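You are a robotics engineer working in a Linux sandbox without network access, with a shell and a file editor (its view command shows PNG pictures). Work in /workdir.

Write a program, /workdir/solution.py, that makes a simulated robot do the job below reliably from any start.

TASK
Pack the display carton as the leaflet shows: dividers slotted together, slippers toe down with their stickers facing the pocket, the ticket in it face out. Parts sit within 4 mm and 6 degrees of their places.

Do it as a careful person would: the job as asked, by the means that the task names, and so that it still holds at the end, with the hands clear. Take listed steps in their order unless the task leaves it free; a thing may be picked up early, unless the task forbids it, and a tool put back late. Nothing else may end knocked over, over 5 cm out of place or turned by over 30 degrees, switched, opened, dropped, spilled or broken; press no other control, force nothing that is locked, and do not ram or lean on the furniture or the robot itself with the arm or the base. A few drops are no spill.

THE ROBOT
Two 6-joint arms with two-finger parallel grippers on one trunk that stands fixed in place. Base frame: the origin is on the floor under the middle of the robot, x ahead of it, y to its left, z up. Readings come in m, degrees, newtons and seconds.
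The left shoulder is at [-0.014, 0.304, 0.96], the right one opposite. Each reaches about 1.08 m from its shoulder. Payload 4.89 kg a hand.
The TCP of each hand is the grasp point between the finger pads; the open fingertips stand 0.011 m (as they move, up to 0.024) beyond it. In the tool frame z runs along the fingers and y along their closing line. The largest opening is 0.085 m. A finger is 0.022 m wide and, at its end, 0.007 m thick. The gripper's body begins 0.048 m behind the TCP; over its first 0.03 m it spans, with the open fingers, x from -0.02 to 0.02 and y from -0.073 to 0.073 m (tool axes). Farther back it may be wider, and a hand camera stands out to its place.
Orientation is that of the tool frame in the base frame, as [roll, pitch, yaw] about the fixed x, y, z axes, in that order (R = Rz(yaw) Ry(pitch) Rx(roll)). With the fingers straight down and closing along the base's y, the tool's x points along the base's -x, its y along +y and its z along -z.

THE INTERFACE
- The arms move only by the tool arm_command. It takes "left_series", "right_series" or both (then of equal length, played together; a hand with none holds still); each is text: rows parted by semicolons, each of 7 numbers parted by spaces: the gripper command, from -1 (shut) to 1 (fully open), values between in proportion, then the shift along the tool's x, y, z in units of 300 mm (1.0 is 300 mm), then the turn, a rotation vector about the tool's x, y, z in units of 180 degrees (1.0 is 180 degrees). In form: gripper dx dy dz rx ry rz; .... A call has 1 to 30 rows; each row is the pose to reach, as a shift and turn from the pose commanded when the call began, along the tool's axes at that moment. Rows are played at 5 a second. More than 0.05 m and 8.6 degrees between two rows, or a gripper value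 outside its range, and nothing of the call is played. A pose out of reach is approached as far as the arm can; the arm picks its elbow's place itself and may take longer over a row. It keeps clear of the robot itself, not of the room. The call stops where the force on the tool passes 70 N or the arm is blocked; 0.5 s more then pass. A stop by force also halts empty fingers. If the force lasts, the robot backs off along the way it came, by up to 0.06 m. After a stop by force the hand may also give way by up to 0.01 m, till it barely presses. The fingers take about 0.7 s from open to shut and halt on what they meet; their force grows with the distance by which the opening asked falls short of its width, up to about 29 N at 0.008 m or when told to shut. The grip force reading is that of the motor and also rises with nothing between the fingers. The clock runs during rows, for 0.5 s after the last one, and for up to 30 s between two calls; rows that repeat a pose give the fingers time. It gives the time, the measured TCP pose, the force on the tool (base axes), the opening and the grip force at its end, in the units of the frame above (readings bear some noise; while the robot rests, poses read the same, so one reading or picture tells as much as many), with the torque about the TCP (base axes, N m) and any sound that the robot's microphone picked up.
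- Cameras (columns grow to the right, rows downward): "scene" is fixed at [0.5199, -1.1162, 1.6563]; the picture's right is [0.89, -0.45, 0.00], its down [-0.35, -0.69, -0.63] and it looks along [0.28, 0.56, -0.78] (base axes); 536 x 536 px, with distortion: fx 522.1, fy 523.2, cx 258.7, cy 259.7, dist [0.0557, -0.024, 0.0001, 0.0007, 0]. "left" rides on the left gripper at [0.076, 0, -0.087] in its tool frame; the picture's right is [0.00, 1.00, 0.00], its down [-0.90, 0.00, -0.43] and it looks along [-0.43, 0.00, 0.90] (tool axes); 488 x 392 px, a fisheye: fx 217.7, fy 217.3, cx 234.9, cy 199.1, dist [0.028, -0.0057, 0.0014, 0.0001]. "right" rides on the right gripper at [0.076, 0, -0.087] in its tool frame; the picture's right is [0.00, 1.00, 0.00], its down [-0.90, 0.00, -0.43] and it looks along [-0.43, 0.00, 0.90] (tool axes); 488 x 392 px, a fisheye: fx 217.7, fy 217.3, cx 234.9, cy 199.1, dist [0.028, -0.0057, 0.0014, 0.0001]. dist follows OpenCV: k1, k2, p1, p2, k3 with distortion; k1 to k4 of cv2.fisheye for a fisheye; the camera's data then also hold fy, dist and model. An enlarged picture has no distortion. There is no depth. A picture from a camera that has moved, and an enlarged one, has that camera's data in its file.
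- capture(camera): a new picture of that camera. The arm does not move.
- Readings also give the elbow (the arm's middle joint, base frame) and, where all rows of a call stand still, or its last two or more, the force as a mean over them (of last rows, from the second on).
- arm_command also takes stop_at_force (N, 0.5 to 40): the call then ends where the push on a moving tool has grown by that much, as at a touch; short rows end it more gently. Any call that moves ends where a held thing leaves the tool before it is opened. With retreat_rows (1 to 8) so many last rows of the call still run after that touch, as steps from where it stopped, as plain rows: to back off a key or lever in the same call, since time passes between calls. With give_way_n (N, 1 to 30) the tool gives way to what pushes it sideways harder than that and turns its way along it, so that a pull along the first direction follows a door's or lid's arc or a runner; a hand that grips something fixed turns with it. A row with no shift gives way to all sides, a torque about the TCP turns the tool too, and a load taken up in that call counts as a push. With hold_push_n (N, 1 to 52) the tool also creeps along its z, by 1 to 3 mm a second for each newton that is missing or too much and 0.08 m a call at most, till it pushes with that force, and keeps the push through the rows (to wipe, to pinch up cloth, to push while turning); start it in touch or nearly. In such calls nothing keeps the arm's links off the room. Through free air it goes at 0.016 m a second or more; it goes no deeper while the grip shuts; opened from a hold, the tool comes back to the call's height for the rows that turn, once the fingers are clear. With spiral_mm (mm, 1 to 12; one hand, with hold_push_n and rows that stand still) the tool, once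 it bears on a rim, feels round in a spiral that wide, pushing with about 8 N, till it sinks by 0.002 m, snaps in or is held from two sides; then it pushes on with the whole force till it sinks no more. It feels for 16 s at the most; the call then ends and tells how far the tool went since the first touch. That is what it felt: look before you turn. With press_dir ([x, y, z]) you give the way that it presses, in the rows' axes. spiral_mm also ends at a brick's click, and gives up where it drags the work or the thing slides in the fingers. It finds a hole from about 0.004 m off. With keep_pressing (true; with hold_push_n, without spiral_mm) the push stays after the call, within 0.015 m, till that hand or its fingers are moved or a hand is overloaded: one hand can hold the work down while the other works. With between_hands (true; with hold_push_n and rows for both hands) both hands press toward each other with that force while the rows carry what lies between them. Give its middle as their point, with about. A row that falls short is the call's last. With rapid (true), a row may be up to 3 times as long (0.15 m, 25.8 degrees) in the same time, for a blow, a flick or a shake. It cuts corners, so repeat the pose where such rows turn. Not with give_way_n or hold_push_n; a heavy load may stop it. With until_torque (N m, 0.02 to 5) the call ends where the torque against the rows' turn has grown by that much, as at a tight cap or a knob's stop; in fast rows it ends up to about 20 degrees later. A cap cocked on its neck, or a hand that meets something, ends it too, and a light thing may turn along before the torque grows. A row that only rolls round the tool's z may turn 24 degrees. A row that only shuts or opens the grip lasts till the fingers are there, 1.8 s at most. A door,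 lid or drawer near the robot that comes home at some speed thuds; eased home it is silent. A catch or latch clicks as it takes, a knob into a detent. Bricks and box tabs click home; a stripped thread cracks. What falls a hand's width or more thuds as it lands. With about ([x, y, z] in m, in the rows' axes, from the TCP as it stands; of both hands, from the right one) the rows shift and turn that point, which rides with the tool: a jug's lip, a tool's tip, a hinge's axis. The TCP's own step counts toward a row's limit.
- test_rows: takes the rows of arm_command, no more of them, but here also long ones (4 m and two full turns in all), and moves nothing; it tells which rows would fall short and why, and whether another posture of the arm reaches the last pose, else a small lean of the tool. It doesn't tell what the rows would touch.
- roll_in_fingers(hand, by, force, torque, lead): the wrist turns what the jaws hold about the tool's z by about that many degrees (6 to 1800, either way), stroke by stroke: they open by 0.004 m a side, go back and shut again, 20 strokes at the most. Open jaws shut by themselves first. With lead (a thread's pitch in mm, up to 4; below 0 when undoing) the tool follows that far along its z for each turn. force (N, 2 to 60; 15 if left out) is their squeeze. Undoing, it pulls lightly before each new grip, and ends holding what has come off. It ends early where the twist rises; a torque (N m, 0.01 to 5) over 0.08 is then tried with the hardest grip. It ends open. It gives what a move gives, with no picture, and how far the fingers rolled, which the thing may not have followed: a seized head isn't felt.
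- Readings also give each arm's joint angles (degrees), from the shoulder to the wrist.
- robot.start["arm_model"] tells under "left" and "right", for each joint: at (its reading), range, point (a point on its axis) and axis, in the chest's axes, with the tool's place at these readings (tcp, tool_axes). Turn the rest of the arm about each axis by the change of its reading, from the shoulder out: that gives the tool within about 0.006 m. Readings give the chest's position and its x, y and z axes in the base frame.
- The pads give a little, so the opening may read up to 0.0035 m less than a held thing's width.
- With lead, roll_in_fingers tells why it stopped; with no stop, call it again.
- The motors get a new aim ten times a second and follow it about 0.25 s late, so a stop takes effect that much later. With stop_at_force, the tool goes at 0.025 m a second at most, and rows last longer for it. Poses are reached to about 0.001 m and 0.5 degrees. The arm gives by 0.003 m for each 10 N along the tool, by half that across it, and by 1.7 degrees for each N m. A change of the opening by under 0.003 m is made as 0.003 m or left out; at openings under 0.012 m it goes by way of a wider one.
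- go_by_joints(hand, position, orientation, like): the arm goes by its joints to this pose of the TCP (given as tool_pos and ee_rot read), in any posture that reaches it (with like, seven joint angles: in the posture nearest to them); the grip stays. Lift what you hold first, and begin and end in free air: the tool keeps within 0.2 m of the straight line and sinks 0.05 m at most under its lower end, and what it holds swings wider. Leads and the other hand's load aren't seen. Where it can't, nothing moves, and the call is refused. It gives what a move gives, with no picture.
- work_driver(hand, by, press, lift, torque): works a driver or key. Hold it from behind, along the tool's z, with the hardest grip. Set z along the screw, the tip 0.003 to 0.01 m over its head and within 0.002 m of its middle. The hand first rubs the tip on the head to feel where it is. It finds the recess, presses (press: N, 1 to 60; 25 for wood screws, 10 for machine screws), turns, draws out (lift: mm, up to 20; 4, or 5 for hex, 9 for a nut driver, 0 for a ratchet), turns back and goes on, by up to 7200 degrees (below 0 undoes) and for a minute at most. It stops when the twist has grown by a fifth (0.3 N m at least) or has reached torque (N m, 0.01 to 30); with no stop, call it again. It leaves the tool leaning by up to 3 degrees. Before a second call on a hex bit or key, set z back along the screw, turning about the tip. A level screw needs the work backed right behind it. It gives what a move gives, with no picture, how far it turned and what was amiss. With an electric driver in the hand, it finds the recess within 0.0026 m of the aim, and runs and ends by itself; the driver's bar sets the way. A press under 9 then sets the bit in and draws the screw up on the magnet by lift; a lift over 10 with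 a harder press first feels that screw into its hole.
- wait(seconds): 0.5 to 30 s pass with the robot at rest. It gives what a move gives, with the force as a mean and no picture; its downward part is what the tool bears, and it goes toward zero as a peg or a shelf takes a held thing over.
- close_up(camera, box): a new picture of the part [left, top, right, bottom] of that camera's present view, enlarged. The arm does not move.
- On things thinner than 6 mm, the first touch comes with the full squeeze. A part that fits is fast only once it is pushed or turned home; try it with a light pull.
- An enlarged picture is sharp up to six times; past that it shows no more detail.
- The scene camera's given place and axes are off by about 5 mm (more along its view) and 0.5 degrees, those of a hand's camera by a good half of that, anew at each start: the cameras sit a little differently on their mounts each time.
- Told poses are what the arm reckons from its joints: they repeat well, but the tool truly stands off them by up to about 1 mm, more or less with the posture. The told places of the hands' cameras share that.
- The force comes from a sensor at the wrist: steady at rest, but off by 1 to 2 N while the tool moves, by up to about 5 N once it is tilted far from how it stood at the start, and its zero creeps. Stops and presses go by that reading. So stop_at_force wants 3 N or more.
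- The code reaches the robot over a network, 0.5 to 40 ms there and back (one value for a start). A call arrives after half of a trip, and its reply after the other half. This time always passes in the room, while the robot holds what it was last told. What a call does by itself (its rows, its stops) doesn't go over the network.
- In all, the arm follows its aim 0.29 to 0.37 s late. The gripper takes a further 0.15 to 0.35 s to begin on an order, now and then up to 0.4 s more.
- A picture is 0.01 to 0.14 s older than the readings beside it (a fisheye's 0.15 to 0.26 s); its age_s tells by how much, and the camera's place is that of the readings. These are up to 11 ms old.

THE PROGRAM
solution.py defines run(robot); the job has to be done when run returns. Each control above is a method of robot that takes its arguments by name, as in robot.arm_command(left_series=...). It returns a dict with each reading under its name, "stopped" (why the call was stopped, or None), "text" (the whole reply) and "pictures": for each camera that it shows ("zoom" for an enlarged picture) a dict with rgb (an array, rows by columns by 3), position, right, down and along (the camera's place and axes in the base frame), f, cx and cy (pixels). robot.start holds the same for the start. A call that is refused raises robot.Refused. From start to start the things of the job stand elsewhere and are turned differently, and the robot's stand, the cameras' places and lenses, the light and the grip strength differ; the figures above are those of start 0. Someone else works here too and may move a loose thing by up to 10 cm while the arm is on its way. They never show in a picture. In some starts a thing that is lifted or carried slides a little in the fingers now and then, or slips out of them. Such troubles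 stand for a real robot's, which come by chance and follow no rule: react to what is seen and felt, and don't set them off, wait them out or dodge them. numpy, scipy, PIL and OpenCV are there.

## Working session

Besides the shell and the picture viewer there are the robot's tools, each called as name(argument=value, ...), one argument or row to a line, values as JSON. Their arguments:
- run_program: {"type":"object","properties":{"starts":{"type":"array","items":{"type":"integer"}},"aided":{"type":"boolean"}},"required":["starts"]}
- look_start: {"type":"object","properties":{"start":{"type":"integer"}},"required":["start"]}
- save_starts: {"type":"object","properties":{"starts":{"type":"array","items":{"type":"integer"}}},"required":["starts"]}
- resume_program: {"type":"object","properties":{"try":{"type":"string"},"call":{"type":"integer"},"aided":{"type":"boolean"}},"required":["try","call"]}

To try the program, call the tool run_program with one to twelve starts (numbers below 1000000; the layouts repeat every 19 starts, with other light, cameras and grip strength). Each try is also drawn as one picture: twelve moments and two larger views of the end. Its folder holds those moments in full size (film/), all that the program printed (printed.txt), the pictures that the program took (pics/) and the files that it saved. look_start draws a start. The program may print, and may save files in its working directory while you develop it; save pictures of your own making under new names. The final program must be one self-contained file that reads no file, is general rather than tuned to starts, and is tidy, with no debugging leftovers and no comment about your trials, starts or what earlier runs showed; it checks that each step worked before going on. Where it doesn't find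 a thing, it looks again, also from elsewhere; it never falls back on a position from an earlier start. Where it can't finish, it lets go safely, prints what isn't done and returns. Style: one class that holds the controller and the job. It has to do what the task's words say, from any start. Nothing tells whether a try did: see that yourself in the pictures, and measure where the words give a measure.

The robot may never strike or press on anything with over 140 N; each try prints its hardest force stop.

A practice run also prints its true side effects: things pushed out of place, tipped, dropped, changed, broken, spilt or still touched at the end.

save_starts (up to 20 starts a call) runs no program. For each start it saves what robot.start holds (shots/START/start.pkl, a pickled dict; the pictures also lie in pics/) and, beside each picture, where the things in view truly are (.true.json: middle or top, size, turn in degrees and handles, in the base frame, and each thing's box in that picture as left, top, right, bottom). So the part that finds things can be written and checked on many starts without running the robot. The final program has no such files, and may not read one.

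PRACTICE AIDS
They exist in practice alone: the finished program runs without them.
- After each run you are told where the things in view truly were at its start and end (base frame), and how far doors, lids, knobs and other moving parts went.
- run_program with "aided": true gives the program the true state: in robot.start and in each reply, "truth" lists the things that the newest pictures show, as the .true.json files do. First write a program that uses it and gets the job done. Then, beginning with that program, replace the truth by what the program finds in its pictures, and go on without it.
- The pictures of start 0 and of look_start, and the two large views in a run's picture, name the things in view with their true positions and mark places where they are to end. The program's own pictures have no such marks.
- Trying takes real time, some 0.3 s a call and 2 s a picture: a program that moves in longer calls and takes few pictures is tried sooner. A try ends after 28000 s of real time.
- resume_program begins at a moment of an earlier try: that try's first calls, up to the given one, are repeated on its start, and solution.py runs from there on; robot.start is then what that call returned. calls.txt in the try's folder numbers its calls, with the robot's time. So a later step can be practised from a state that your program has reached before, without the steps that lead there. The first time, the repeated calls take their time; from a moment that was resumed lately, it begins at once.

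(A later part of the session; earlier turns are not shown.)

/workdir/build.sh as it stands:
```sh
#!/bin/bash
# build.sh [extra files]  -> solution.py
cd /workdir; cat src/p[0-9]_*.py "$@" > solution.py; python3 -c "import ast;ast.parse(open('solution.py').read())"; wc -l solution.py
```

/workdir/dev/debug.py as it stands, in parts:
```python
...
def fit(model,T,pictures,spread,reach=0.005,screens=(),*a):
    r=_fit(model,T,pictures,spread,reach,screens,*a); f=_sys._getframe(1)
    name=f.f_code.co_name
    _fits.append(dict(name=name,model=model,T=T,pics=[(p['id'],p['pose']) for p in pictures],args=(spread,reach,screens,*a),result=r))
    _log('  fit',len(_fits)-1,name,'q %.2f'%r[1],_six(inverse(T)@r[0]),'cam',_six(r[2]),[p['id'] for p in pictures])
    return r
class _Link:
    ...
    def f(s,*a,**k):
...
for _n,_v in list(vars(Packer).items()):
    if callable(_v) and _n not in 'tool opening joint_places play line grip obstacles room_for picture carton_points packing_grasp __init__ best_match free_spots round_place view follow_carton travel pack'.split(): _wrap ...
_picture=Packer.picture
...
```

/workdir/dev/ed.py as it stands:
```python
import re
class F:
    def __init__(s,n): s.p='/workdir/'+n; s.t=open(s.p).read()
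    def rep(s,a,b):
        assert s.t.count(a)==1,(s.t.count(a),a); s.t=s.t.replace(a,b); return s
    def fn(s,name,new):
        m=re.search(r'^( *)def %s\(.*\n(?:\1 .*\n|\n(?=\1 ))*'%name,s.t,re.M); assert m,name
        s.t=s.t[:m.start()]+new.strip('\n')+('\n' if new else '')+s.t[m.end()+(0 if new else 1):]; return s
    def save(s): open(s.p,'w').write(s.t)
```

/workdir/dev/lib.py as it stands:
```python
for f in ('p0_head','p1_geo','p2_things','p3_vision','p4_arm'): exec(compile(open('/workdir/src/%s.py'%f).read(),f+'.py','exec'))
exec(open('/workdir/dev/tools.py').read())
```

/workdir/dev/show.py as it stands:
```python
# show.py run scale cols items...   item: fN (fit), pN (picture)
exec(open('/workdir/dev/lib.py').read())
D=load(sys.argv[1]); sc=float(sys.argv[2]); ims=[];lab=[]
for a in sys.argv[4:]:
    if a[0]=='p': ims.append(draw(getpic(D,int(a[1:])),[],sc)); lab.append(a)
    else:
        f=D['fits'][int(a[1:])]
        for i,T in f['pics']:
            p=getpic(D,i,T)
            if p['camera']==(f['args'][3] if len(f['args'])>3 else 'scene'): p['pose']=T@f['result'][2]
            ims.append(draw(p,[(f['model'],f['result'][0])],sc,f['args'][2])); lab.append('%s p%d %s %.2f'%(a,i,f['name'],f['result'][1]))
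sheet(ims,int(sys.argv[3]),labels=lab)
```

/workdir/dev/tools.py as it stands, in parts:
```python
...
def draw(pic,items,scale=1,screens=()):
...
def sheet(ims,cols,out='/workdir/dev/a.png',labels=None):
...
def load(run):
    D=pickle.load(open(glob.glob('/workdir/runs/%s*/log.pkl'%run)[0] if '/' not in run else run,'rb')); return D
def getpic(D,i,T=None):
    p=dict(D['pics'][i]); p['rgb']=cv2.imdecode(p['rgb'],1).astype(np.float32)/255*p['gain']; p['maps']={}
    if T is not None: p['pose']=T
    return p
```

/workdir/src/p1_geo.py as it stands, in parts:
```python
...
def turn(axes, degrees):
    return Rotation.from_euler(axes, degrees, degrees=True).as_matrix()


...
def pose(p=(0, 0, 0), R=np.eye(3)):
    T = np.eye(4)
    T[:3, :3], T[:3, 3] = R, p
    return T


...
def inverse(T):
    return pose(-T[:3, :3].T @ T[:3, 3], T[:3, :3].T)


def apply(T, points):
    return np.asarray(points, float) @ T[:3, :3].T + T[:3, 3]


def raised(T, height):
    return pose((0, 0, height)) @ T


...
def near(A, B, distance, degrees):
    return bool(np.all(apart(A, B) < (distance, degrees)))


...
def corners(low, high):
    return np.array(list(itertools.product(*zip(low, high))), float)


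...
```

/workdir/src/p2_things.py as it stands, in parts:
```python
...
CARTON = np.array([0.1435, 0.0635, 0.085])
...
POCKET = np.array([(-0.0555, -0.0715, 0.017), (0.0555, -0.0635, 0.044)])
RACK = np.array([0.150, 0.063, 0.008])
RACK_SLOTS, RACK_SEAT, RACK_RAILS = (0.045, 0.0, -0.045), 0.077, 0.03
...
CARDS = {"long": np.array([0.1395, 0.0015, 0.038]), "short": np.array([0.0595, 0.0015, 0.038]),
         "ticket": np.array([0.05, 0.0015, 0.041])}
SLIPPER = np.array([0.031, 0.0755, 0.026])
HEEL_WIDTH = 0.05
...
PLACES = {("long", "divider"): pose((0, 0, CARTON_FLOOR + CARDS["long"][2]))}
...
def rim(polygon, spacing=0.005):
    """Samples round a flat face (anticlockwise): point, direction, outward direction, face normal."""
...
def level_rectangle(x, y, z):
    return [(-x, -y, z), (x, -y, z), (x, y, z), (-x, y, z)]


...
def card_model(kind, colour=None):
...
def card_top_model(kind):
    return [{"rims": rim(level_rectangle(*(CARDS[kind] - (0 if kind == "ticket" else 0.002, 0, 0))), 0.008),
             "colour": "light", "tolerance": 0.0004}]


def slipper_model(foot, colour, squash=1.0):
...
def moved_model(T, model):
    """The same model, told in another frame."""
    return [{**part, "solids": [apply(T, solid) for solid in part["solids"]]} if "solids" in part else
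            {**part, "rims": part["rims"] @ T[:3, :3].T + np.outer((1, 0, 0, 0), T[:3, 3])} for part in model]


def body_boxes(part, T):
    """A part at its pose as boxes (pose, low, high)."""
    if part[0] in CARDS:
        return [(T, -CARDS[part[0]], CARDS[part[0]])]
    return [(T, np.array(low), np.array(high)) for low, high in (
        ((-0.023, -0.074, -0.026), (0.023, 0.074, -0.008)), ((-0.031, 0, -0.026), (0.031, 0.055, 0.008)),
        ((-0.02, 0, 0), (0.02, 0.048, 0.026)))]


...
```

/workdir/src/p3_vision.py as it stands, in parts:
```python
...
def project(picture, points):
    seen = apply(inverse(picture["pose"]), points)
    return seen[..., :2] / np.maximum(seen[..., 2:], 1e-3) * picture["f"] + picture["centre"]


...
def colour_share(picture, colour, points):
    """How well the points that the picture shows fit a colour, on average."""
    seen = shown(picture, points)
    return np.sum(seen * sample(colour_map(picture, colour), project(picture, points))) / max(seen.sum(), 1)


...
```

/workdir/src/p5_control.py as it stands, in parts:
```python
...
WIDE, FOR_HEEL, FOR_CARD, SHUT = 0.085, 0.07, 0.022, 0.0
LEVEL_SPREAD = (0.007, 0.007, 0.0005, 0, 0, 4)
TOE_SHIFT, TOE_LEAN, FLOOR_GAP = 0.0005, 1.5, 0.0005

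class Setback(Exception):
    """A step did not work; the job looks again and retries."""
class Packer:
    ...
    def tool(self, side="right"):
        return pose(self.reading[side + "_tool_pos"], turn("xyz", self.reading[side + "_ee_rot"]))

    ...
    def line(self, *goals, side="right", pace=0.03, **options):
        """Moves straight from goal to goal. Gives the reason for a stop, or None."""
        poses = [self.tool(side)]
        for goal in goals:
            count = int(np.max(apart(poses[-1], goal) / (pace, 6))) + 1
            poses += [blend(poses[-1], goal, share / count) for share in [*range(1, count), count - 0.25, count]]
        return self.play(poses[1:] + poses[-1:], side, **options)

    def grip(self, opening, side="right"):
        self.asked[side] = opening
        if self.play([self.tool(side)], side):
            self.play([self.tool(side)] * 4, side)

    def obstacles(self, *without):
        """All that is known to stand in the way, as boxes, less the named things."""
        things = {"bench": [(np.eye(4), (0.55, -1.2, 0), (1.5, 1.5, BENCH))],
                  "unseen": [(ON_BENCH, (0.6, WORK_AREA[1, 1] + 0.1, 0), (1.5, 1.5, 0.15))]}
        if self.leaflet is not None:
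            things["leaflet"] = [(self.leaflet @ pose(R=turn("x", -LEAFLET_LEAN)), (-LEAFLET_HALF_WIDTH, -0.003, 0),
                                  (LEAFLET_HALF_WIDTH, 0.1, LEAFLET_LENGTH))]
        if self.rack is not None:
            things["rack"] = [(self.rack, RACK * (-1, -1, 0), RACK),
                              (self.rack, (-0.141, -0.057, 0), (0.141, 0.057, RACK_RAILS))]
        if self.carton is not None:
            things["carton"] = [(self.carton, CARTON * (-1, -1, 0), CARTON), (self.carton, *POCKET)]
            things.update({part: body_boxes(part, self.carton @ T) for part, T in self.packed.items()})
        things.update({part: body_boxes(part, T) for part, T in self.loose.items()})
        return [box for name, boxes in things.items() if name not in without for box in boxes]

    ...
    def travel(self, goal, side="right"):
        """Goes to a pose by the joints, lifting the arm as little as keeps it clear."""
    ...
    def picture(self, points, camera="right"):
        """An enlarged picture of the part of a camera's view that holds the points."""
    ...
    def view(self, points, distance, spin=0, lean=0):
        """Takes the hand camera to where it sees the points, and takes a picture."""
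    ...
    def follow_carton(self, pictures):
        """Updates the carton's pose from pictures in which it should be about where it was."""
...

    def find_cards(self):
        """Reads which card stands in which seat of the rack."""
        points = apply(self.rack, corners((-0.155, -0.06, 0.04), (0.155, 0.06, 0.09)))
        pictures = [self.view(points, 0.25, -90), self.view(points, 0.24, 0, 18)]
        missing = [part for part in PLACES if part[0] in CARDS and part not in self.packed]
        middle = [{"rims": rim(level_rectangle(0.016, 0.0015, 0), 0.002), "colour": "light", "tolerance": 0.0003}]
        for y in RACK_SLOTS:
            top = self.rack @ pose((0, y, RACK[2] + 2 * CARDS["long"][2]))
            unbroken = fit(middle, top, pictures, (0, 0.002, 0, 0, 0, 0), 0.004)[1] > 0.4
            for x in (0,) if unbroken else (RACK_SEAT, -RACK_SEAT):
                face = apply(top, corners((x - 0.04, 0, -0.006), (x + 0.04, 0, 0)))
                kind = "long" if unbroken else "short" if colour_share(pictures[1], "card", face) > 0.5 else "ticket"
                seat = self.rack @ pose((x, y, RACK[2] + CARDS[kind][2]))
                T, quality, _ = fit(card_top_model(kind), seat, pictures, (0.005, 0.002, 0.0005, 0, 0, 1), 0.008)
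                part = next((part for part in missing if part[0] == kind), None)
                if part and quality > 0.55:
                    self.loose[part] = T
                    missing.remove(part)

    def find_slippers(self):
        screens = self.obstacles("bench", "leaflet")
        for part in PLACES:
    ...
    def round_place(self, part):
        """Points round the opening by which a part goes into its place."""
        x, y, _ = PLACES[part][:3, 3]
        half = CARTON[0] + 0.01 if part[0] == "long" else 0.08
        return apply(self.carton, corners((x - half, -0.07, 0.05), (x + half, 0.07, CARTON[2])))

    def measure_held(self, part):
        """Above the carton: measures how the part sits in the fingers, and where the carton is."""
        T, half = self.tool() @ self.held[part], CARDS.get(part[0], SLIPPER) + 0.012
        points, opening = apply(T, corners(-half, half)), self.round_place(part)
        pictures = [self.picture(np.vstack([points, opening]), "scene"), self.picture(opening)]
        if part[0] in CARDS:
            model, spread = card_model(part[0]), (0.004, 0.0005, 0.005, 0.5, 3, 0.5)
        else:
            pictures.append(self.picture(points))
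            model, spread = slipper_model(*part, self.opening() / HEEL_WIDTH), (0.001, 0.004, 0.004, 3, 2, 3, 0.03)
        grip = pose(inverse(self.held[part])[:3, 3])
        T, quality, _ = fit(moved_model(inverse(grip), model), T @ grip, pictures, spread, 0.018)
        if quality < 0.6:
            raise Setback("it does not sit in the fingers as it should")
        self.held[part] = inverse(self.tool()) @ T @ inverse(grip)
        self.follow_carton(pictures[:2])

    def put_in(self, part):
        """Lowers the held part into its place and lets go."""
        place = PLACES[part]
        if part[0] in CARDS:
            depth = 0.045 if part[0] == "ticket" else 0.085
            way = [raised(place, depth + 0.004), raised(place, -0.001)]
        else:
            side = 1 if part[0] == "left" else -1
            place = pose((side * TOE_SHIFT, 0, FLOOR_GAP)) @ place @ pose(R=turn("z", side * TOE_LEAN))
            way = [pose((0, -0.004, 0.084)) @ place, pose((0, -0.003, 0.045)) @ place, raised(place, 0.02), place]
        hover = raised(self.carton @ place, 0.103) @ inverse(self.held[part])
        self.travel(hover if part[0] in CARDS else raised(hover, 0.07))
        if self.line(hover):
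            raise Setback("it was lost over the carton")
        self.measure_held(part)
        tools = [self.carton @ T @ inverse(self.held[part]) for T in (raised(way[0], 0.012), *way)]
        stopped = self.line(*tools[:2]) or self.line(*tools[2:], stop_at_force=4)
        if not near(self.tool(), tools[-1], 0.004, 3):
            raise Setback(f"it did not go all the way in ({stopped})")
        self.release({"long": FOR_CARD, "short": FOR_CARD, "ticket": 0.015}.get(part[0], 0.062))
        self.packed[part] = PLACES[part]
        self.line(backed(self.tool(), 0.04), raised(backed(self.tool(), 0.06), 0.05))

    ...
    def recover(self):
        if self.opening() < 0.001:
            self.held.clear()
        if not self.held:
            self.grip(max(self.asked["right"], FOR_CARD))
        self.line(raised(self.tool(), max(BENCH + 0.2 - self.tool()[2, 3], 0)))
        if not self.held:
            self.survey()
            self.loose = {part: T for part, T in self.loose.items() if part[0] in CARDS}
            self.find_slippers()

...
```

View /workdir/dev/a.png

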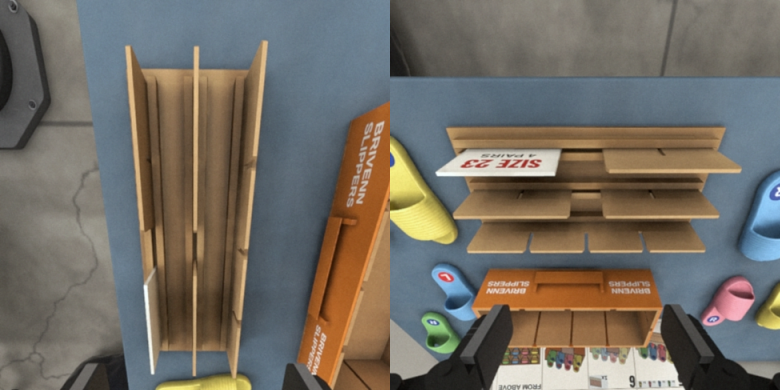

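```bash
cd /workdir && cat > dev/q.py <<'E'
exec(open('/workdir/dev/ed.py').read())
F('src/p5_control.py').fn('find_cards','''
    def find_cards(self):
        """Reads which card stands in which seat of the rack."""
        points = apply(self.rack, corners((-0.155, -0.06, 0.04), (0.155, 0.06, 0.09)))
        pictures = [self.view(points, 0.25, -90), self.view(points, 0.24, 0, 18)]
        missing = [part for part in PLACES if part[0] in CARDS and part not in self.packed]
        height, spread = CARDS["long"][2], (0.005, 0.002, 0.0005, 0, 0, 1)
        middle = [{"rims": rim(level_rectangle(0.016, 0.0015, height), 0.002), "colour": "light", "tolerance": 0.0002}]
        for y in RACK_SLOTS:
            row = fit(card_top_model("long"), self.rack @ pose((0, y, RACK[2] + height)), pictures, spread, 0.008)[0]
            unbroken = fit(middle, row, pictures, (0, 0.0001, 0, 0, 0, 0), 0.002)[1] > 0.53
            for x in (0,) if unbroken else (RACK_SEAT, -RACK_SEAT):
                face = apply(row, corners((x - 0.04, 0, height - 0.006), (x + 0.04, 0, height)))
                kind = "long" if unbroken else "short" if colour_share(pictures[1], "card", face) > 0.5 else "ticket"
                seat = self.rack @ pose((x, y, RACK[2] + CARDS[kind][2]))
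                T, quality, _ = fit(card_top_model(kind), seat, pictures, spread, 0.008)
                part = next((part for part in missing if part[0] == kind), None)
                if part and quality > 0.55:
                    self.loose[part] = T
                    missing.remove(part)
''').rep('''    def grip(self, opening''','''    def lower(self, *goals):
        """Feels its way down from goal to goal, going on after a touch or two. Tells whether it arrived."""
        for _ in range(3):
            ahead = [goal for goal in goals[:-1] if goal[2, 3] < self.tool()[2, 3]]
            self.line(*ahead, goals[-1], stop_at_force=4)
            if near(self.tool(), goals[-1], 0.0035, 3):
                return True
        return False

    def grip(self, opening''').rep('''        stopped = self.line(*tools[:2]) or self.line(*tools[2:], stop_at_force=4)
        if not near(self.tool(), tools[-1], 0.004, 3):
            raise Setback(f"it did not go all the way in ({stopped})")
''','''        if self.line(*tools[:2]) or not self.lower(*tools[2:]):
            raise Setback("it did not go all the way in")
''').save()
F('dev/debug.py').rep("follow_carton travel pack'","follow_carton travel pack persist lower'").save()
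E
python3 dev/q.py; ./build.sh dev/debug.py
```

```text
1136 solution.py
```

run_program(
  starts=[2,0],
  aided=true,
)

```text
start 2: the program ran to its end; ended at 515 s after 266 calls; force stops 0; side effects: none; picture: runs/016_start2/film.png
truly, at the start (base frame, m): display carton middle [0.905, -0.449, 0.782], turned -90.0 degrees; long divider middle [0.738, -0.42, 0.786], turned -90.0 degrees; size ticket middle [0.648, -0.497, 0.789], turned -90.0 degrees; short divider middle [0.693, -0.343, 0.786], turned -90.0 degrees; short divider middle [0.693, -0.497, 0.786], turned -90.0 degrees; short divider middle [0.648, -0.343, 0.786], turned -90.0 degrees; left yellow toddler slipper middle [0.939, -0.024, 0.766], turned -78.0 degrees; right yellow toddler slipper middle [0.706, -0.645, 0.766], turned -85.0 degrees; left pink toddler slipper middle [0.73, -0.783, 0.766], turned -22.0 degrees; right pink toddler slipper middle [0.937, -0.137, 0.766], turned 84.0 degrees; left blue toddler slipper middle [0.903, -0.661, 0.766], turned -84.0 degrees; right blue toddler slipper middle [0.746, -0.159, 0.766], turned -74.0 degrees; left green toddler slipper middle [0.7, -0.03, 0.766], turned -94.0 degrees; right green toddler slipper middle [1.047, -0.765, 0.766], turned -97.0 degrees; hinge pin middle [0.679, 0.16, 0.757], turned -90.0 degrees; cartridge fuse middle [0.675, 0.234, 0.759], turned -90.0 degrees
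truly, at the end (base frame, m): display carton middle [0.907, -0.448, 0.782], turned -90.0 degrees; long divider middle [0.911, -0.448, 0.782], turned -90.0 degrees; size ticket middle [0.844, -0.447, 0.801], turned -90.0 degrees; short divider middle [0.911, -0.448, 0.782], turned -1.0 degrees; short divider middle [0.911, -0.379, 0.782], turned -1.0 degrees; short divider middle [0.91, -0.517, 0.782], turned -1.0 degrees; left yellow toddler slipper middle [0.94, -0.348, 0.819], turned 88.0 degrees; right yellow toddler slipper middle [0.881, -0.341, 0.819], turned 89.0 degrees; left pink toddler slipper middle [0.94, -0.417, 0.819], turned 89.0 degrees; right pink toddler slipper middle [0.884, -0.411, 0.82], turned 90.0 degrees; left blue toddler slipper middle [0.938, -0.487, 0.819], turned 90.0 degrees; right blue toddler slipper middle [0.883, -0.478, 0.819], turned 89.0 degrees; left green toddler slipper middle [0.94, -0.554, 0.819], turned 90.0 degrees; right green toddler slipper middle [0.883, -0.547, 0.819], turned 89.0 degrees; leaflet middle [1.111, -0.414, 0.873], turned -86.0 degrees; insulating bar middle [0.74, 0.49, 0.765], turned -90.0 degrees

start 0: the program ran to its end; ended at 445 s after 236 calls; force stops 0; side effects: display blue right is still touched; picture: runs/016_start0/film.png
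truly, at the start (base frame, m): display carton middle [0.912, -0.486, 0.782], turned -76.0 degrees; long divider middle [0.738, -0.47, 0.786], turned -90.0 degrees; size ticket middle [0.648, -0.547, 0.789], turned -90.0 degrees; short divider middle [0.693, -0.393, 0.786], turned -90.0 degrees; short divider middle [0.693, -0.547, 0.786], turned -90.0 degrees; short divider middle [0.648, -0.393, 0.786], turned -90.0 degrees; left yellow toddler slipper middle [0.995, -0.104, 0.766], turned 106.0 degrees; right yellow toddler slipper middle [0.711, -0.688, 0.766], turned -86.0 degrees; left pink toddler slipper middle [0.696, -0.821, 0.766], turned -77.0 degrees; right pink toddler slipper middle [0.9, -0.258, 0.766], turned 71.0 degrees; left blue toddler slipper middle [0.899, -0.699, 0.766], turned -93.0 degrees; right blue toddler slipper middle [0.724, -0.268, 0.766], turned -91.0 degrees; left green toddler slipper middle [0.724, -0.132, 0.766], turned 70.0 degrees; right green toddler slipper middle [0.911, -0.831, 0.766], turned -58.0 degrees; hinge pin middle [0.679, 0.11, 0.757], turned -90.0 degrees; cartridge fuse middle [0.675, 0.184, 0.759], turned -90.0 degrees
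truly, at the end (base frame, m): display carton middle [0.915, -0.486, 0.782], turned -77.0 degrees; long divider middle [0.92, -0.485, 0.782], turned -77.0 degrees; size ticket middle [0.648, -0.547, 0.789], turned -90.0 degrees; short divider middle [0.919, -0.485, 0.782], turned 13.0 degrees; short divider middle [0.904, -0.418, 0.782], turned 13.0 degrees; short divider middle [0.935, -0.553, 0.782], turned 13.0 degrees; left yellow toddler slipper middle [0.925, -0.383, 0.819], turned 103.0 degrees; right yellow toddler slipper middle [0.869, -0.388, 0.82], turned 103.0 degrees; left pink toddler slipper middle [0.941, -0.449, 0.819], turned 103.0 degrees; right pink toddler slipper middle [0.883, -0.455, 0.819], turned 104.0 degrees; left blue toddler slipper middle [0.955, -0.518, 0.819], turned 103.0 degrees; right blue toddler slipper middle [0.899, -0.526, 0.923], turned 100.0 degrees; left green toddler slipper middle [0.971, -0.583, 0.819], turned 103.0 degrees; right green toddler slipper middle [0.911, -0.831, 0.766], turned -58.0 degrees; leaflet middle [1.127, -0.482, 0.873], turned -89.0 degrees; insulating bar middle [0.74, 0.44, 0.765], turned -90.0 degrees
```

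```bash
cd /workdir; python3 dev/sum.py 016 | head -60; grep -h PLACED runs/016*/out.txt | grep -v divider | cut -c1-100
```

```text
== 016_start0 444 c235 recover
   258 c135 MOVED left yellow [0.934, -0.123, 0.766] -2.0 -> [0.987, -0.095, 0.766] -2.0 0 [0.74, 0.792] tool [0.93, -0.22, 0.82]
   262 c136 SETBACK in approach_slipper (left, yellow) it is not where it was
   430 c217 SETBACK in measure_held (right, blue) it does not sit in the fingers as it should
   435 c223 SETBACK in measure_held (right, blue) it does not sit in the fingers as it should
   440 c229 SETBACK in measure_held (right, blue) it does not sit in the fingers as it should
   444 c235 SETBACK in measure_held (right, blue) it does not sit in the fingers as it should
   placed Ld 1.0/0 Sd 0.6/1 Sd 0.6/0 Sd 0.2/0 Lg 4.4/2 Lb 5.8/4 Lp 4.3/2 Ly 5.1/2 Ry 2.8/1 Rp 3.9/3
== 016_start2 515 c266 PLACED ('ticket', 'card') [-0.5 0. 0.9 -0.3 -0.1 0.
   346 c175 MOVED right pink [0.935, -0.152, 0.805] -41.0 -> [0.969, -0.21, 0.766] -14.0 0 [0.74, 0.792] tool [0.91, -0.27, 0.95]
   346 c175 STOP row 12 (right hand): the held thing left the tool; the comm [-2.3, 0.4, 1.6] 0.0176
   349 c175 SETBACK in put_in (right, pink) the arm did not arrive (stopped in row 12 (right hand): the held thing left the tool; the commanded pose is now the measured one)
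   356 c181 SETBACK in measure_held (right, pink) it does not sit in the fingers as it should
   placed Ld 0.5/0 Sd 0.7/0 Sd 0.6/0 Sd 0.2/0 Lg 3.6/1 Lb 5.5/2 Lp 4.4/1 Ly 4.2/2 Ry 3.3/0 Rp 4.8/1 Rb 4.3/2 Rg 4.8/2 Tc 1.0/0
calibrate median 0.84 0.74@2:21 0.79@0:21 0.89@2:42 0.98@0:43
measure_held median 0.86 0.21@2:183 0.53@0:253 0.56@0:252 0.56@0:254 0.58@0:251
follow_carton median 0.94 0.77@2:225 0.80@2:235 0.82@2:230 0.85@0:160 0.86@2:238
misplacement median 0.95 0.73@0:249 0.74@0:243 0.76@2:240 0.80@2:236 0.81@2:180
approach_slipper median 0.98 0.01@0:173 0.92@0:172 0.95@0:162 0.96@2:161 0.97@0:157
first placements 14 mean [ 4.2  0.2  0.2 -0.5  1.3 -0.4] sd [0.8 0.9 0.5 0.5 1.  0.5] x [2.1 3.4 4.  4.3 4.5 5.3 5.6]
  171 c91 PLACED ('left', 'green') [ 4.3 -0.6 -0.4 -0.4  1.7 -1.2]
  205 c108 PLACED ('left', 'blue') [ 5.6 -1.3 -0.3 -1.2  3.3 -0.5]
  237 c125 PLACED ('left', 'pink') [ 4.3  0.3 -0.3 -1.2  1.9 -0.3]
  310 c160 PLACED ('left', 'yellow') [ 5.1 -0.3 -0.4 -1.7  1.5 -0.5]
  343 c178 PLACED ('right', 'yellow') [-2.1  1.8  0.6 -0.8  1.   0.5]
  408 c206 PLACED ('right', 'pink') [-3.9  0.2 -0.2 -0.4 -2.4  1.4]
  176 c93 PLACED ('left', 'green') [ 3.6  0.3  0.4 -0.5  0.5  0.2]
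  210 c110 PLACED ('left', 'blue') [ 5.4 -0.9  0.  -0.3  2.1  0. ]
  242 c127 PLACED ('left', 'pink') [ 4.4  0.5  0.  -0.3  1.3 -0.2]
  274 c143 PLACED ('left', 'yellow') [ 4.2  0.1  0.2 -0.6  0.9 -1.1]
  306 c159 PLACED ('right', 'yellow') [-3.3 -0.4  0.1  0.1 -0.4  0. ]
  426 c217 PLACED ('right', 'pink') [-4.4  1.8  0.6 -0.  -0.3  0.5]
  459 c234 PLACED ('right', 'blue') [-4.2  0.5  0.6 -0.1 -1.5 -0.2]
  492 c251 PLACED ('right', 'green') [-4.5  0.7  1.4 -0.1 -1.7  0.1]
  515 c266 PLACED ('ticket', 'card') [-0.5  0.   0.9 -0.3 -0.1  0.1]
```

View /workdir/runs/016_start2/film.png

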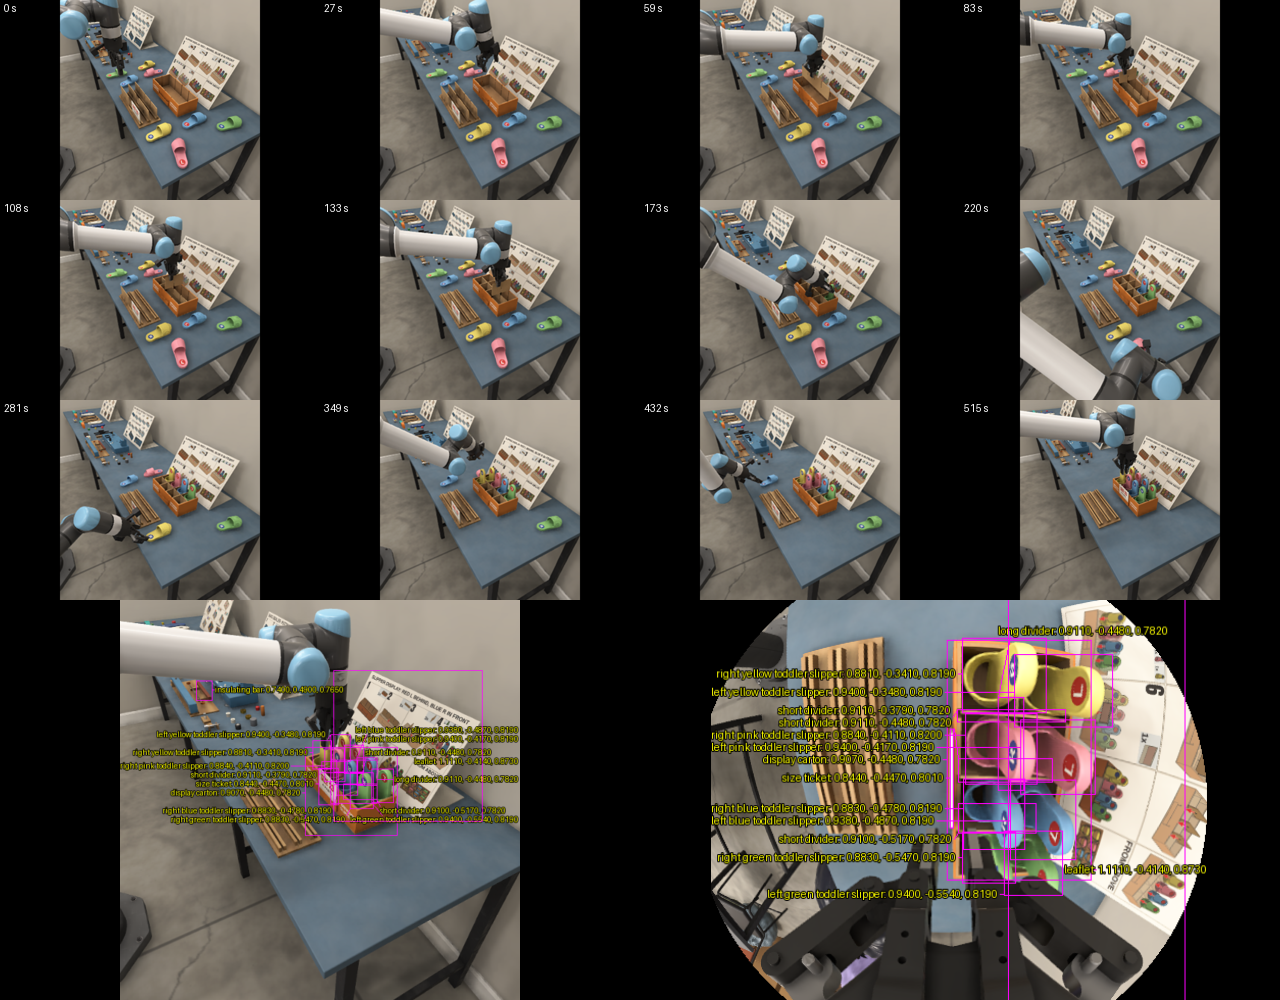

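```bash
cd /workdir && grep -h "measure_held q" runs/016*/out.txt | cut -c1-110; python3 dev/show.py 016_start0 0.75 3 f251
```

```text
   60 c27   fit 141 measure_held q 0.86 [ 0.6 -0.3  0.1 -0.1 -0.4 -0.1] cam [0.3 0.1 0.  0.  0.  0. ] [10, 11]
   83 c41   fit 145 measure_held q 0.95 [ 0.1 -0.3  0.2 -0.1  0.4  0.1] cam [ 0.3 -0.1  0.   0.   0.   0. ] [1
  108 c55   fit 149 measure_held q 0.93 [-1.3 -0.6 -0.3 -0.1  0.5  0.3] cam [ 0.3 -0.   0.   0.   0.   0. ] [1
  133 c69   fit 153 measure_held q 0.96 [-0.7 -0.6 -0.6 -0.1  0.   0. ] cam [ 0.3 -0.   0.   0.   0.   0. ] [2
  162 c85   fit 158 measure_held q 0.95 [-0.9  0.1 -2.2  0.4  3.7 -3.4] cam [-0.2  0.2  0.   0.   0.   0. ] [2
  195 c102   fit 163 measure_held q 0.87 [-0.2  0.6 -0.6  0.5  1.6  0.5] cam [-0.4  0.2  0.   0.   0.   0. ] [
  228 c119   fit 168 measure_held q 0.96 [-0.8  0.9 -0.9  0.2  0.6  0.6] cam [-0.5  0.5  0.   0.   0.   0. ] [
  300 c154   fit 235 measure_held q 0.88 [-0.5  0.5 -1.9  0.5  0.6  0.6] cam [-0.8  0.2  0.   0.   0.   0. ] [
  334 c172   fit 240 measure_held q 0.68 [-0.7  0.2 -0.1  2.2  0.5  1.4] cam [-1.2  0.3  0.   0.   0.   0. ] [
  398 c200   fit 246 measure_held q 0.61 [-0.3 -1.2 -1.3  0.4  1.   0.2] cam [-0.7  0.3  0.   0.   0.   0. ] [
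  430 c217   fit 251 measure_held q 0.58 [-0.3 -0.7 -1.9  3.2  1.6  2.2] cam [-0.7  0.2  0.   0.   0.   0. ] [
  435 c223   fit 252 measure_held q 0.56 [-0.7 -1.4 -0.2  4.8  1.   1.9] cam [-0.   0.1  0.   0.   0.   0. ] [
  440 c229   fit 253 measure_held q 0.53 [-1.4 -8.9  4.7  0.1  1.3  1.8] cam [-0.  -0.2  0.   0.   0.   0. ] [
  444 c235   fit 254 measure_held q 0.56 [-1.  -1.8 -0.6  7.   0.2  2.1] cam [ 0.  -0.1  0.   0.   0.   0. ] [
   57 c27   fit 140 measure_held q 0.91 [-0.4  0.8  0.5 -0.3  0.5 -0.2] cam [ 0.3 -0.1  0.   0.   0.   0. ] [1
   81 c41   fit 144 measure_held q 0.97 [ 1.8  0.1 -1.7 -0.1  3.5 -0.4] cam [ 0.  -0.3  0.   0.   0.   0. ] [1
  106 c55   fit 148 measure_held q 0.96 [ 0.7  0.3  0.9 -0.1  0.2 -0.4] cam [ 0.1 -0.2  0.   0.   0.   0. ] [1
  131 c69   fit 152 measure_held q 0.95 [ 0.3  0.6  0.5 -0.1 -0.1 -0.3] cam [-0.  -0.2  0.   0.   0.   0. ] [2
  166 c87   fit 157 measure_held q 0.96 [ 0.  -0.3 -2.1  0.1  0.1 -0.6] cam [-0.4 -1.   0.   0.   0.   0. ] [2
  200 c104   fit 162 measure_held q 0.84 [-0.2 -1.1 -2.  -0.3 -0.1 -0.6] cam [-0.5 -0.4  0.   0.   0.   0. ] [
  232 c121   fit 167 measure_held q 0.91 [-0.   4.7 -0.7 -1.5 -0.5 -0. ] cam [-0.9 -0.3  0.   0.   0.   0. ] [
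  264 c137   fit 172 measure_held q 0.81 [ -0.2   3.8  -0.5 -15.6   0.7  -2.6] cam [-0.  -0.3  0.   0.   0.   
  296 c153   fit 177 measure_held q 0.74 [ 0.2 -1.1 -1.9  0.5 -0.7  0.8] cam [-0.6 -0.3  0.   0.   0.   0. ] [
  356 c181   fit 183 measure_held q 0.21 [ 0.2 -1.6 -0.8  0.  -0.2 -6.9] cam [0. 0. 0. 0. 0. 0.] [58, 59, 60]
  416 c211   fit 223 measure_held q 0.76 [ 0.3  0.2  0.2  1.  -1.3  1.2] cam [-1.8  0.2  0.   0.   0.   0. ] [
  449 c228   fit 228 measure_held q 0.62 [-0.2 -0.3 -1.1  0.3 -1.1  0.2] cam [-0.9 -0.5  0.   0.   0.   0. ] [
  482 c245   fit 233 measure_held q 0.65 [ 0.1 -0.1 -0.8  0.8 -0.3 -0.2] cam [-0.9 -0.6  0.   0.   0.   0. ] [
  506 c259   fit 237 measure_held q 0.99 [-1.   0.7 -0.5 -0.1 -0.2 -0.1] cam [ 0.2 -0.2  0.   0.   0.   0. ] [
```

View /workdir/dev/a.png

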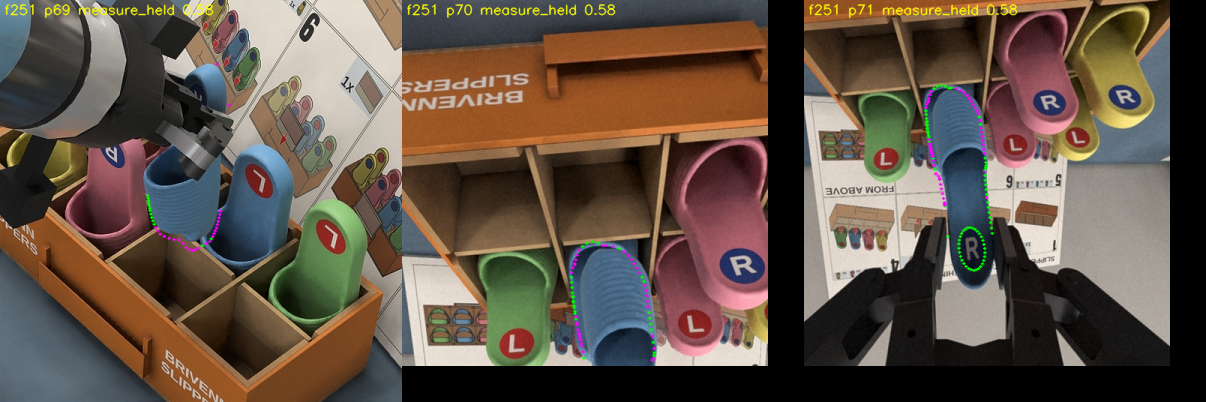

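```bash
cd /workdir && cat > dev/q.py <<'E'
exec(open('/workdir/dev/lib.py').read())
ims=[]
for run,k in (('016_start0',168),('016_start0',246),('016_start2',233)):
    D=load(run); f=D['fits'][k]
    for j in (0,2):
        p=getpic(D,*f['pics'][j]); T=f['T']
        px=project(p,apply(T,f['model'][0]['solids'][3].mean(0))); r=110 if j==0 else 85
        im=draw(p,[(f['model'],T)],190/r); u,v=(px*190/r).astype(int)
        im=cv2.copyMakeBorder(im,190,190,190,190,0); ims.append(im[v:v+380,u:u+380])
sheet(ims[0::2]+ims[1::2],3)
E
python3 dev/q.py
```

```text
(no output)
```

View /workdir/dev/a.png

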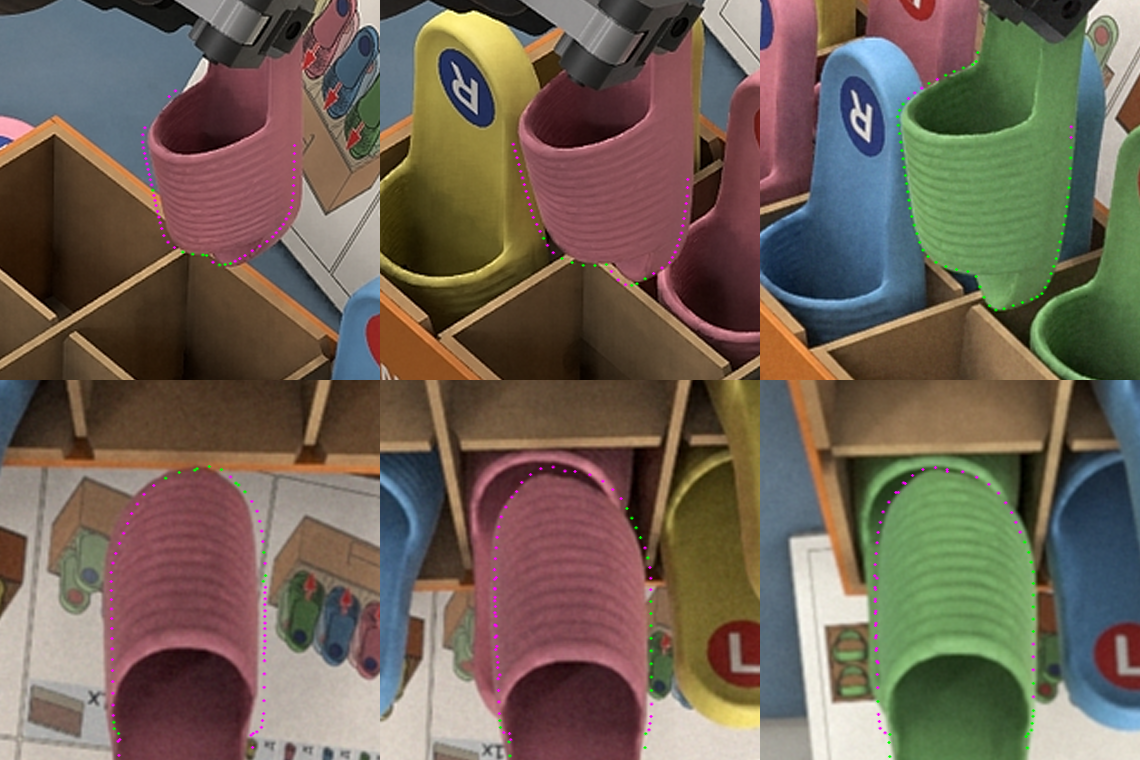

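```bash
cd /workdir && cat > dev/q.py <<'E'
exec(open('/workdir/dev/ed.py').read())
F('src/p2_things.py').rep('''def body_boxes(part, T):''','''def carton_boxes(T):
    low, high = CARTON * (-1, -1, 0), CARTON
    walls = [(low, (high[0], low[1] + 0.007, high[2])), (low, (low[0] + 0.007, *high[1:])),
             ((low[0], high[1] - 0.007, 0), high), ((high[0] - 0.007, *low[1:]), high)]
    return [(T, *box) for box in (*walls, POCKET)]


def body_boxes(part, T):''').save()
F('src/p5_control.py').rep('0.0005, 1.5, 0.0005','0.0018, 2.3, 0.0005').rep('''[(self.carton, CARTON * (-1, -1, 0), CARTON), (self.carton, *POCKET)]
            things''','''carton_boxes(self.carton)
            things''').fn('measure_held','''
    def measure_held(self, part):
        """Next to its place: measures how the part sits in the fingers, and where the carton is."""
        T, half = self.tool() @ self.held[part], CARDS.get(part[0], SLIPPER) + 0.012
        points, opening = apply(T, corners(-half, half)), self.round_place(part)
        pictures = [self.picture(np.vstack([points, opening]), "scene"), self.picture(opening)]
        if part[0] in CARDS:
            model, spread = card_model(part[0]), (0.004, 0.0005, 0.005, 0.5, 3, 0.5)
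        else:
            pictures.append(self.picture(points))
            model, spread = slipper_model(*part, self.opening() / HEEL_WIDTH), (0.001, 0.004, 0.004, 3, 2, 3, 0.03)
        grip = pose(inverse(self.held[part])[:3, 3])
        model, fits = moved_model(inverse(grip), model), []
        for swing in (0, 10, -10, 20, -20, 30, -30, 40, -40):
            guess = self.tool() @ pose(R=turn("y", swing)) @ self.held[part] @ grip
            fits.append(fit(model, guess, pictures, spread, 0.018))
            if fits[-1][1] > 0.8:
                break
        T, quality, _ = max(fits, key=lambda result: result[1])
        if quality < 0.6:
            raise Setback("it does not sit in the fingers as it should")
        self.held[part] = inverse(self.tool()) @ T @ inverse(grip)
        self.follow_carton(pictures[:2])
''').rep('''            way = [raised(place, depth + 0.004), raised(place, -0.001)]
''','''            station, way = raised(place, 0.103), [raised(place, depth + 0.004), raised(place, -0.001)]
''').rep('''            side = 1 if part[0] == "left" else -1
''','''            station, side = pose((0, -0.11 - place[1, 3], 0.11)) @ place, 1 if part[0] == "left" else -1
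''').rep('''        hover = raised(self.carton @ place, 0.103) @ inverse(self.held[part])
        self.travel(hover if part[0] in CARDS else raised(hover, 0.07))
        if self.line(hover):
            raise Setback("it was lost over the carton")
''','''        self.travel(self.carton @ station @ inverse(self.held[part]))
''').rep('''        if self.opening() < 0.001:
            self.held.clear()
''','''        if self.held:
            self.grip(SHUT)
            self.line(self.tool(), self.tool(), self.tool())
            if self.opening() < 0.001:
                self.held.clear()
''').save()
E
python3 dev/q.py; ./build.sh dev/debug.py
```

```text
1149 solution.py
```

run_program(
  starts=[0],
  aided=true,
)

```text
start 0: the program ran to its end; ended at 455 s after 231 calls; force stops 0; side effects: none; picture: runs/017_start0/film.png
truly, at the start (base frame, m): display carton middle [0.912, -0.486, 0.782], turned -76.0 degrees; long divider middle [0.738, -0.47, 0.786], turned -90.0 degrees; size ticket middle [0.648, -0.547, 0.789], turned -90.0 degrees; short divider middle [0.693, -0.393, 0.786], turned -90.0 degrees; short divider middle [0.693, -0.547, 0.786], turned -90.0 degrees; short divider middle [0.648, -0.393, 0.786], turned -90.0 degrees; left yellow toddler slipper middle [0.995, -0.104, 0.766], turned 106.0 degrees; right yellow toddler slipper middle [0.711, -0.688, 0.766], turned -86.0 degrees; left pink toddler slipper middle [0.696, -0.821, 0.766], turned -77.0 degrees; right pink toddler slipper middle [0.9, -0.258, 0.766], turned 71.0 degrees; left blue toddler slipper middle [0.899, -0.699, 0.766], turned -93.0 degrees; right blue toddler slipper middle [0.724, -0.268, 0.766], turned -91.0 degrees; left green toddler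 slipper middle [0.724, -0.132, 0.766], turned 70.0 degrees; right green toddler slipper middle [0.911, -0.831, 0.766], turned -58.0 degrees; hinge pin middle [0.679, 0.11, 0.757], turned -90.0 degrees; cartridge fuse middle [0.675, 0.184, 0.759], turned -90.0 degrees
truly, at the end (base frame, m): display carton middle [0.912, -0.486, 0.782], turned -76.0 degrees; long divider middle [0.916, -0.485, 0.782], turned -76.0 degrees; size ticket middle [0.851, -0.5, 0.801], turned -76.0 degrees; short divider middle [0.916, -0.485, 0.782], turned 14.0 degrees; short divider middle [0.899, -0.418, 0.782], turned 14.0 degrees; short divider middle [0.932, -0.552, 0.782], turned 14.0 degrees; left yellow toddler slipper middle [0.919, -0.377, 0.82], turned 104.0 degrees; right yellow toddler slipper middle [0.862, -0.391, 0.82], turned 104.0 degrees; left pink toddler slipper middle [0.935, -0.444, 0.82], turned 104.0 degrees; right pink toddler slipper middle [0.878, -0.455, 0.819], turned 104.0 degrees; left blue toddler slipper middle [0.952, -0.512, 0.82], turned 104.0 degrees; right blue toddler slipper middle [0.895, -0.522, 0.819], turned 104.0 degrees; left green toddler slipper middle [0.969, -0.582, 0.819], turned 104.0 degrees; right green toddler slipper middle [0.912, -0.592, 0.82], turned 104.0 degrees; leaflet middle [1.127, -0.482, 0.873], turned -89.0 degrees; insulating bar middle [0.74, 0.44, 0.765], turned -90.0 degrees
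```

```bash
cd /workdir; python3 dev/sum.py 017 | head -60; grep -h PLACED runs/017*/out.txt | grep -v divider | cut -c1-100
```

```text
== 017_start0 455 c231 PLACED ('ticket', 'card') [-1.5 -0.5 -6.6 -2.4 -1.7
   placed Ld 0.5/0 Sd 0.3/0 Sd 0.4/0 Sd 0.5/0 Lg 3.6/1 Lb 3.5/3 Lp 2.3/3 Ly 2.9/3 Ry 2.0/2 Rp 4.7/1 Rb 5.3/2 Rg 2.2/3 Tc 6.8/3
calibrate median 0.90 0.81@0:21 0.99@0:43
measure_held median 0.96 0.81@0:191 0.86@0:141 0.87@0:163 0.94@0:145 0.94@0:175
follow_carton median 0.96 0.83@0:188 0.84@0:160 0.84@0:193 0.87@0:165 0.90@0:170
misplacement median 0.90 0.70@0:189 0.75@0:194 0.79@0:183 0.86@0:203 0.89@0:166
approach_slipper median 0.98 0.90@0:172 0.94@0:162 0.96@0:157 0.97@0:174 0.98@0:167
first placements 8 mean [ 3.1 -0.7  0.6 -0.8 -1.1 -0.4] sd [1.2 0.3 0.3 0.5 1.7 0.4] x [1.7 1.7 1.9 3.  3.9 4.8 5.2]
  166 c86 PLACED ('left', 'green') [ 3.6 -0.   0.2 -0.5  0.1 -0.1]
  198 c102 PLACED ('left', 'blue') [ 3.3 -1.   0.5 -1.7 -1.5 -1.2]
  228 c117 PLACED ('left', 'pink') [ 2.  -0.9  0.8 -0.8 -2.4 -0.1]
  279 c143 PLACED ('left', 'yellow') [ 2.8 -0.9  0.2 -1.5 -2.2 -0.3]
  311 c160 PLACED ('right', 'yellow') [-1.7 -0.9  0.7 -0.7  2.1  0.5]
  373 c187 PLACED ('right', 'pink') [-4.6 -0.5  0.5 -0.5 -0.9  1. ]
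  405 c203 PLACED ('right', 'blue') [-5.2 -0.6  0.5 -0.3 -1.8  0.1]
  434 c218 PLACED ('right', 'green') [-1.7 -0.8  1.1 -0.1  3.3 -0. ]
  455 c231 PLACED ('ticket', 'card') [-1.5 -0.5 -6.6 -2.4 -1.7 -0.9]
```

```bash
cd /workdir && grep -E "measure_held q|touch|PLACED|follow_carton q|opening" runs/017_start0/out.txt | sed -n 25,80p | sed 's/cam \[.*//; s/row.*muc//; s/  */ /g' | cut -c1-100; python3 dev/show.py 017 0.9 2 f203
```

```text
 156 c80 fit 158 measure_held q 0.96 [-0.7 0.2 -2.3 0.7 4.6 -3.1] 
 156 c80 fit 159 follow_carton q 0.98 [ 0.2 -0.8 0.1 0. 0. 0.1] 
 166 c86 fit 160 follow_carton q 0.84 [ 0.4 -0.7 0.5 0. 0. -0.1] 
 166 c86 PLACED ('left', 'green') [ 3.6 -0. 0.2 -0.5 0.1 -0.1]
 178 c90 opening 29.6 26.0
 187 c96 fit 163 measure_held q 0.87 [-0.7 -0. -1.1 0.6 1. 0.2] 
 187 c96 fit 164 follow_carton q 0.96 [-0.6 0.7 0.4 0. 0. 0.1] 
 198 c102 fit 165 follow_carton q 0.87 [ 0.5 -0.1 0.1 0. 0. -0. ] 
 198 c102 PLACED ('left', 'blue') [ 3.3 -1. 0.5 -1.7 -1.5 -1.2]
 210 c106 opening 30.0 24.0
 218 c111 fit 168 measure_held q 0.96 [-1.1 -0.4 -0.9 0.4 0.6 -0.5] 
 218 c111 fit 169 follow_carton q 0.96 [-0.1 -0.1 0.5 0. 0. 0. ] 
 228 c117 fit 170 follow_carton q 0.90 [ 0.9 0.7 0.9 0. 0. -0. ] 
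 228 c117 PLACED ('left', 'pink') [ 2. -0.9 0.8 -0.8 -2.4 -0.1]
 238 c121 opening 36.9 26.3
 244 c124 touch [0.1, -0.4, -0.1] 0.0365
 262 c132 opening 29.6 25.6
 269 c137 fit 175 measure_held q 0.94 [-0.6 1.2 -1.6 0.4 0.2 0.2] 
 269 c137 fit 176 follow_carton q 0.96 [-0.8 -0.8 0.1 0. 0. -0.1] 
 279 c143 fit 177 follow_carton q 0.95 [ 0.4 -0. 0.5 0. 0. 0. ] 
 279 c143 PLACED ('left', 'yellow') [ 2.8 -0.9 0.2 -1.5 -2.2 -0.3]
 292 c148 opening 29.6 26.8
 301 c154 fit 180 measure_held q 0.96 [-0.9 -0.8 -1.5 -0. 0.6 -0. ] 
 301 c154 fit 181 follow_carton q 0.95 [-0.1 0.4 0.3 0. 0. -0.1] 
 311 c160 fit 182 follow_carton q 0.94 [-0.2 -0.1 0.6 0. 0. 0.1] 
 311 c160 PLACED ('right', 'yellow') [-1.7 -0.9 0.7 -0.7 2.1 0.5]
 324 c164 opening 37.6 27.7
 335 c168 touch [-0.4, 0.4, -0.3] 0.0355
 353 c175 opening 29.6 27.0
 363 c181 fit 186 measure_held q 0.96 [-0.7 -1.3 -1.6 0.2 0.6 0.1] 
 363 c181 fit 187 follow_carton q 0.95 [ 0.5 -0.1 -0. 0. 0. 0. ] 
 373 c187 fit 188 follow_carton q 0.83 [-0.1 0.4 0.3 0. 0. 0. ] 
 373 c187 PLACED ('right', 'pink') [-4.6 -0.5 0.5 -0.5 -0.9 1. ]
 385 c191 opening 30.8 25.6
 395 c197 fit 191 measure_held q 0.81 [-0.6 -0.8 -1.5 -0.1 1.4 -0.3] 
 395 c197 fit 192 follow_carton q 0.98 [-0.5 -0.1 -0.1 0. 0. -0.1] 
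 405 c203 fit 193 follow_carton q 0.84 [ 0.4 0.2 -0.1 0. 0. 0.1] 
 405 c203 PLACED ('right', 'blue') [-5.2 -0.6 0.5 -0.3 -1.8 0.1]
 416 c207 opening 29.3 28.2
 424 c212 fit 196 measure_held q 0.96 [-1. 1.2 0.1 0. 0.4 0.5] 
 424 c212 fit 197 follow_carton q 0.98 [-0.4 -0.2 0. 0. 0. -0.1] 
 434 c218 fit 198 follow_carton q 0.95 [-0.2 -0.3 0.4 0. 0. 0.1] 
 434 c218 PLACED ('right', 'green') [-1.7 -0.8 1.1 -0.1 3.3 -0. ]
 442 c221 opening 2.9 23.7
 447 c225 fit 200 measure_held q 0.97 [ 0.3 0. 0.1 -0.1 -0.4 -0. ] 
 447 c225 fit 201 follow_carton q 0.96 [-0.2 1.1 0.4 0. 0. -0.1] 
 449 c227 touch [0.5, 0.2, 0.1] 0.0029
 455 c231 fit 202 follow_carton q 0.94 [-0.3 -0.5 0.3 0. 0. 0. ] 
 455 c231 PLACED ('ticket', 'card') [-1.5 -0.5 -6.6 -2.4 -1.7 -0.9]
```

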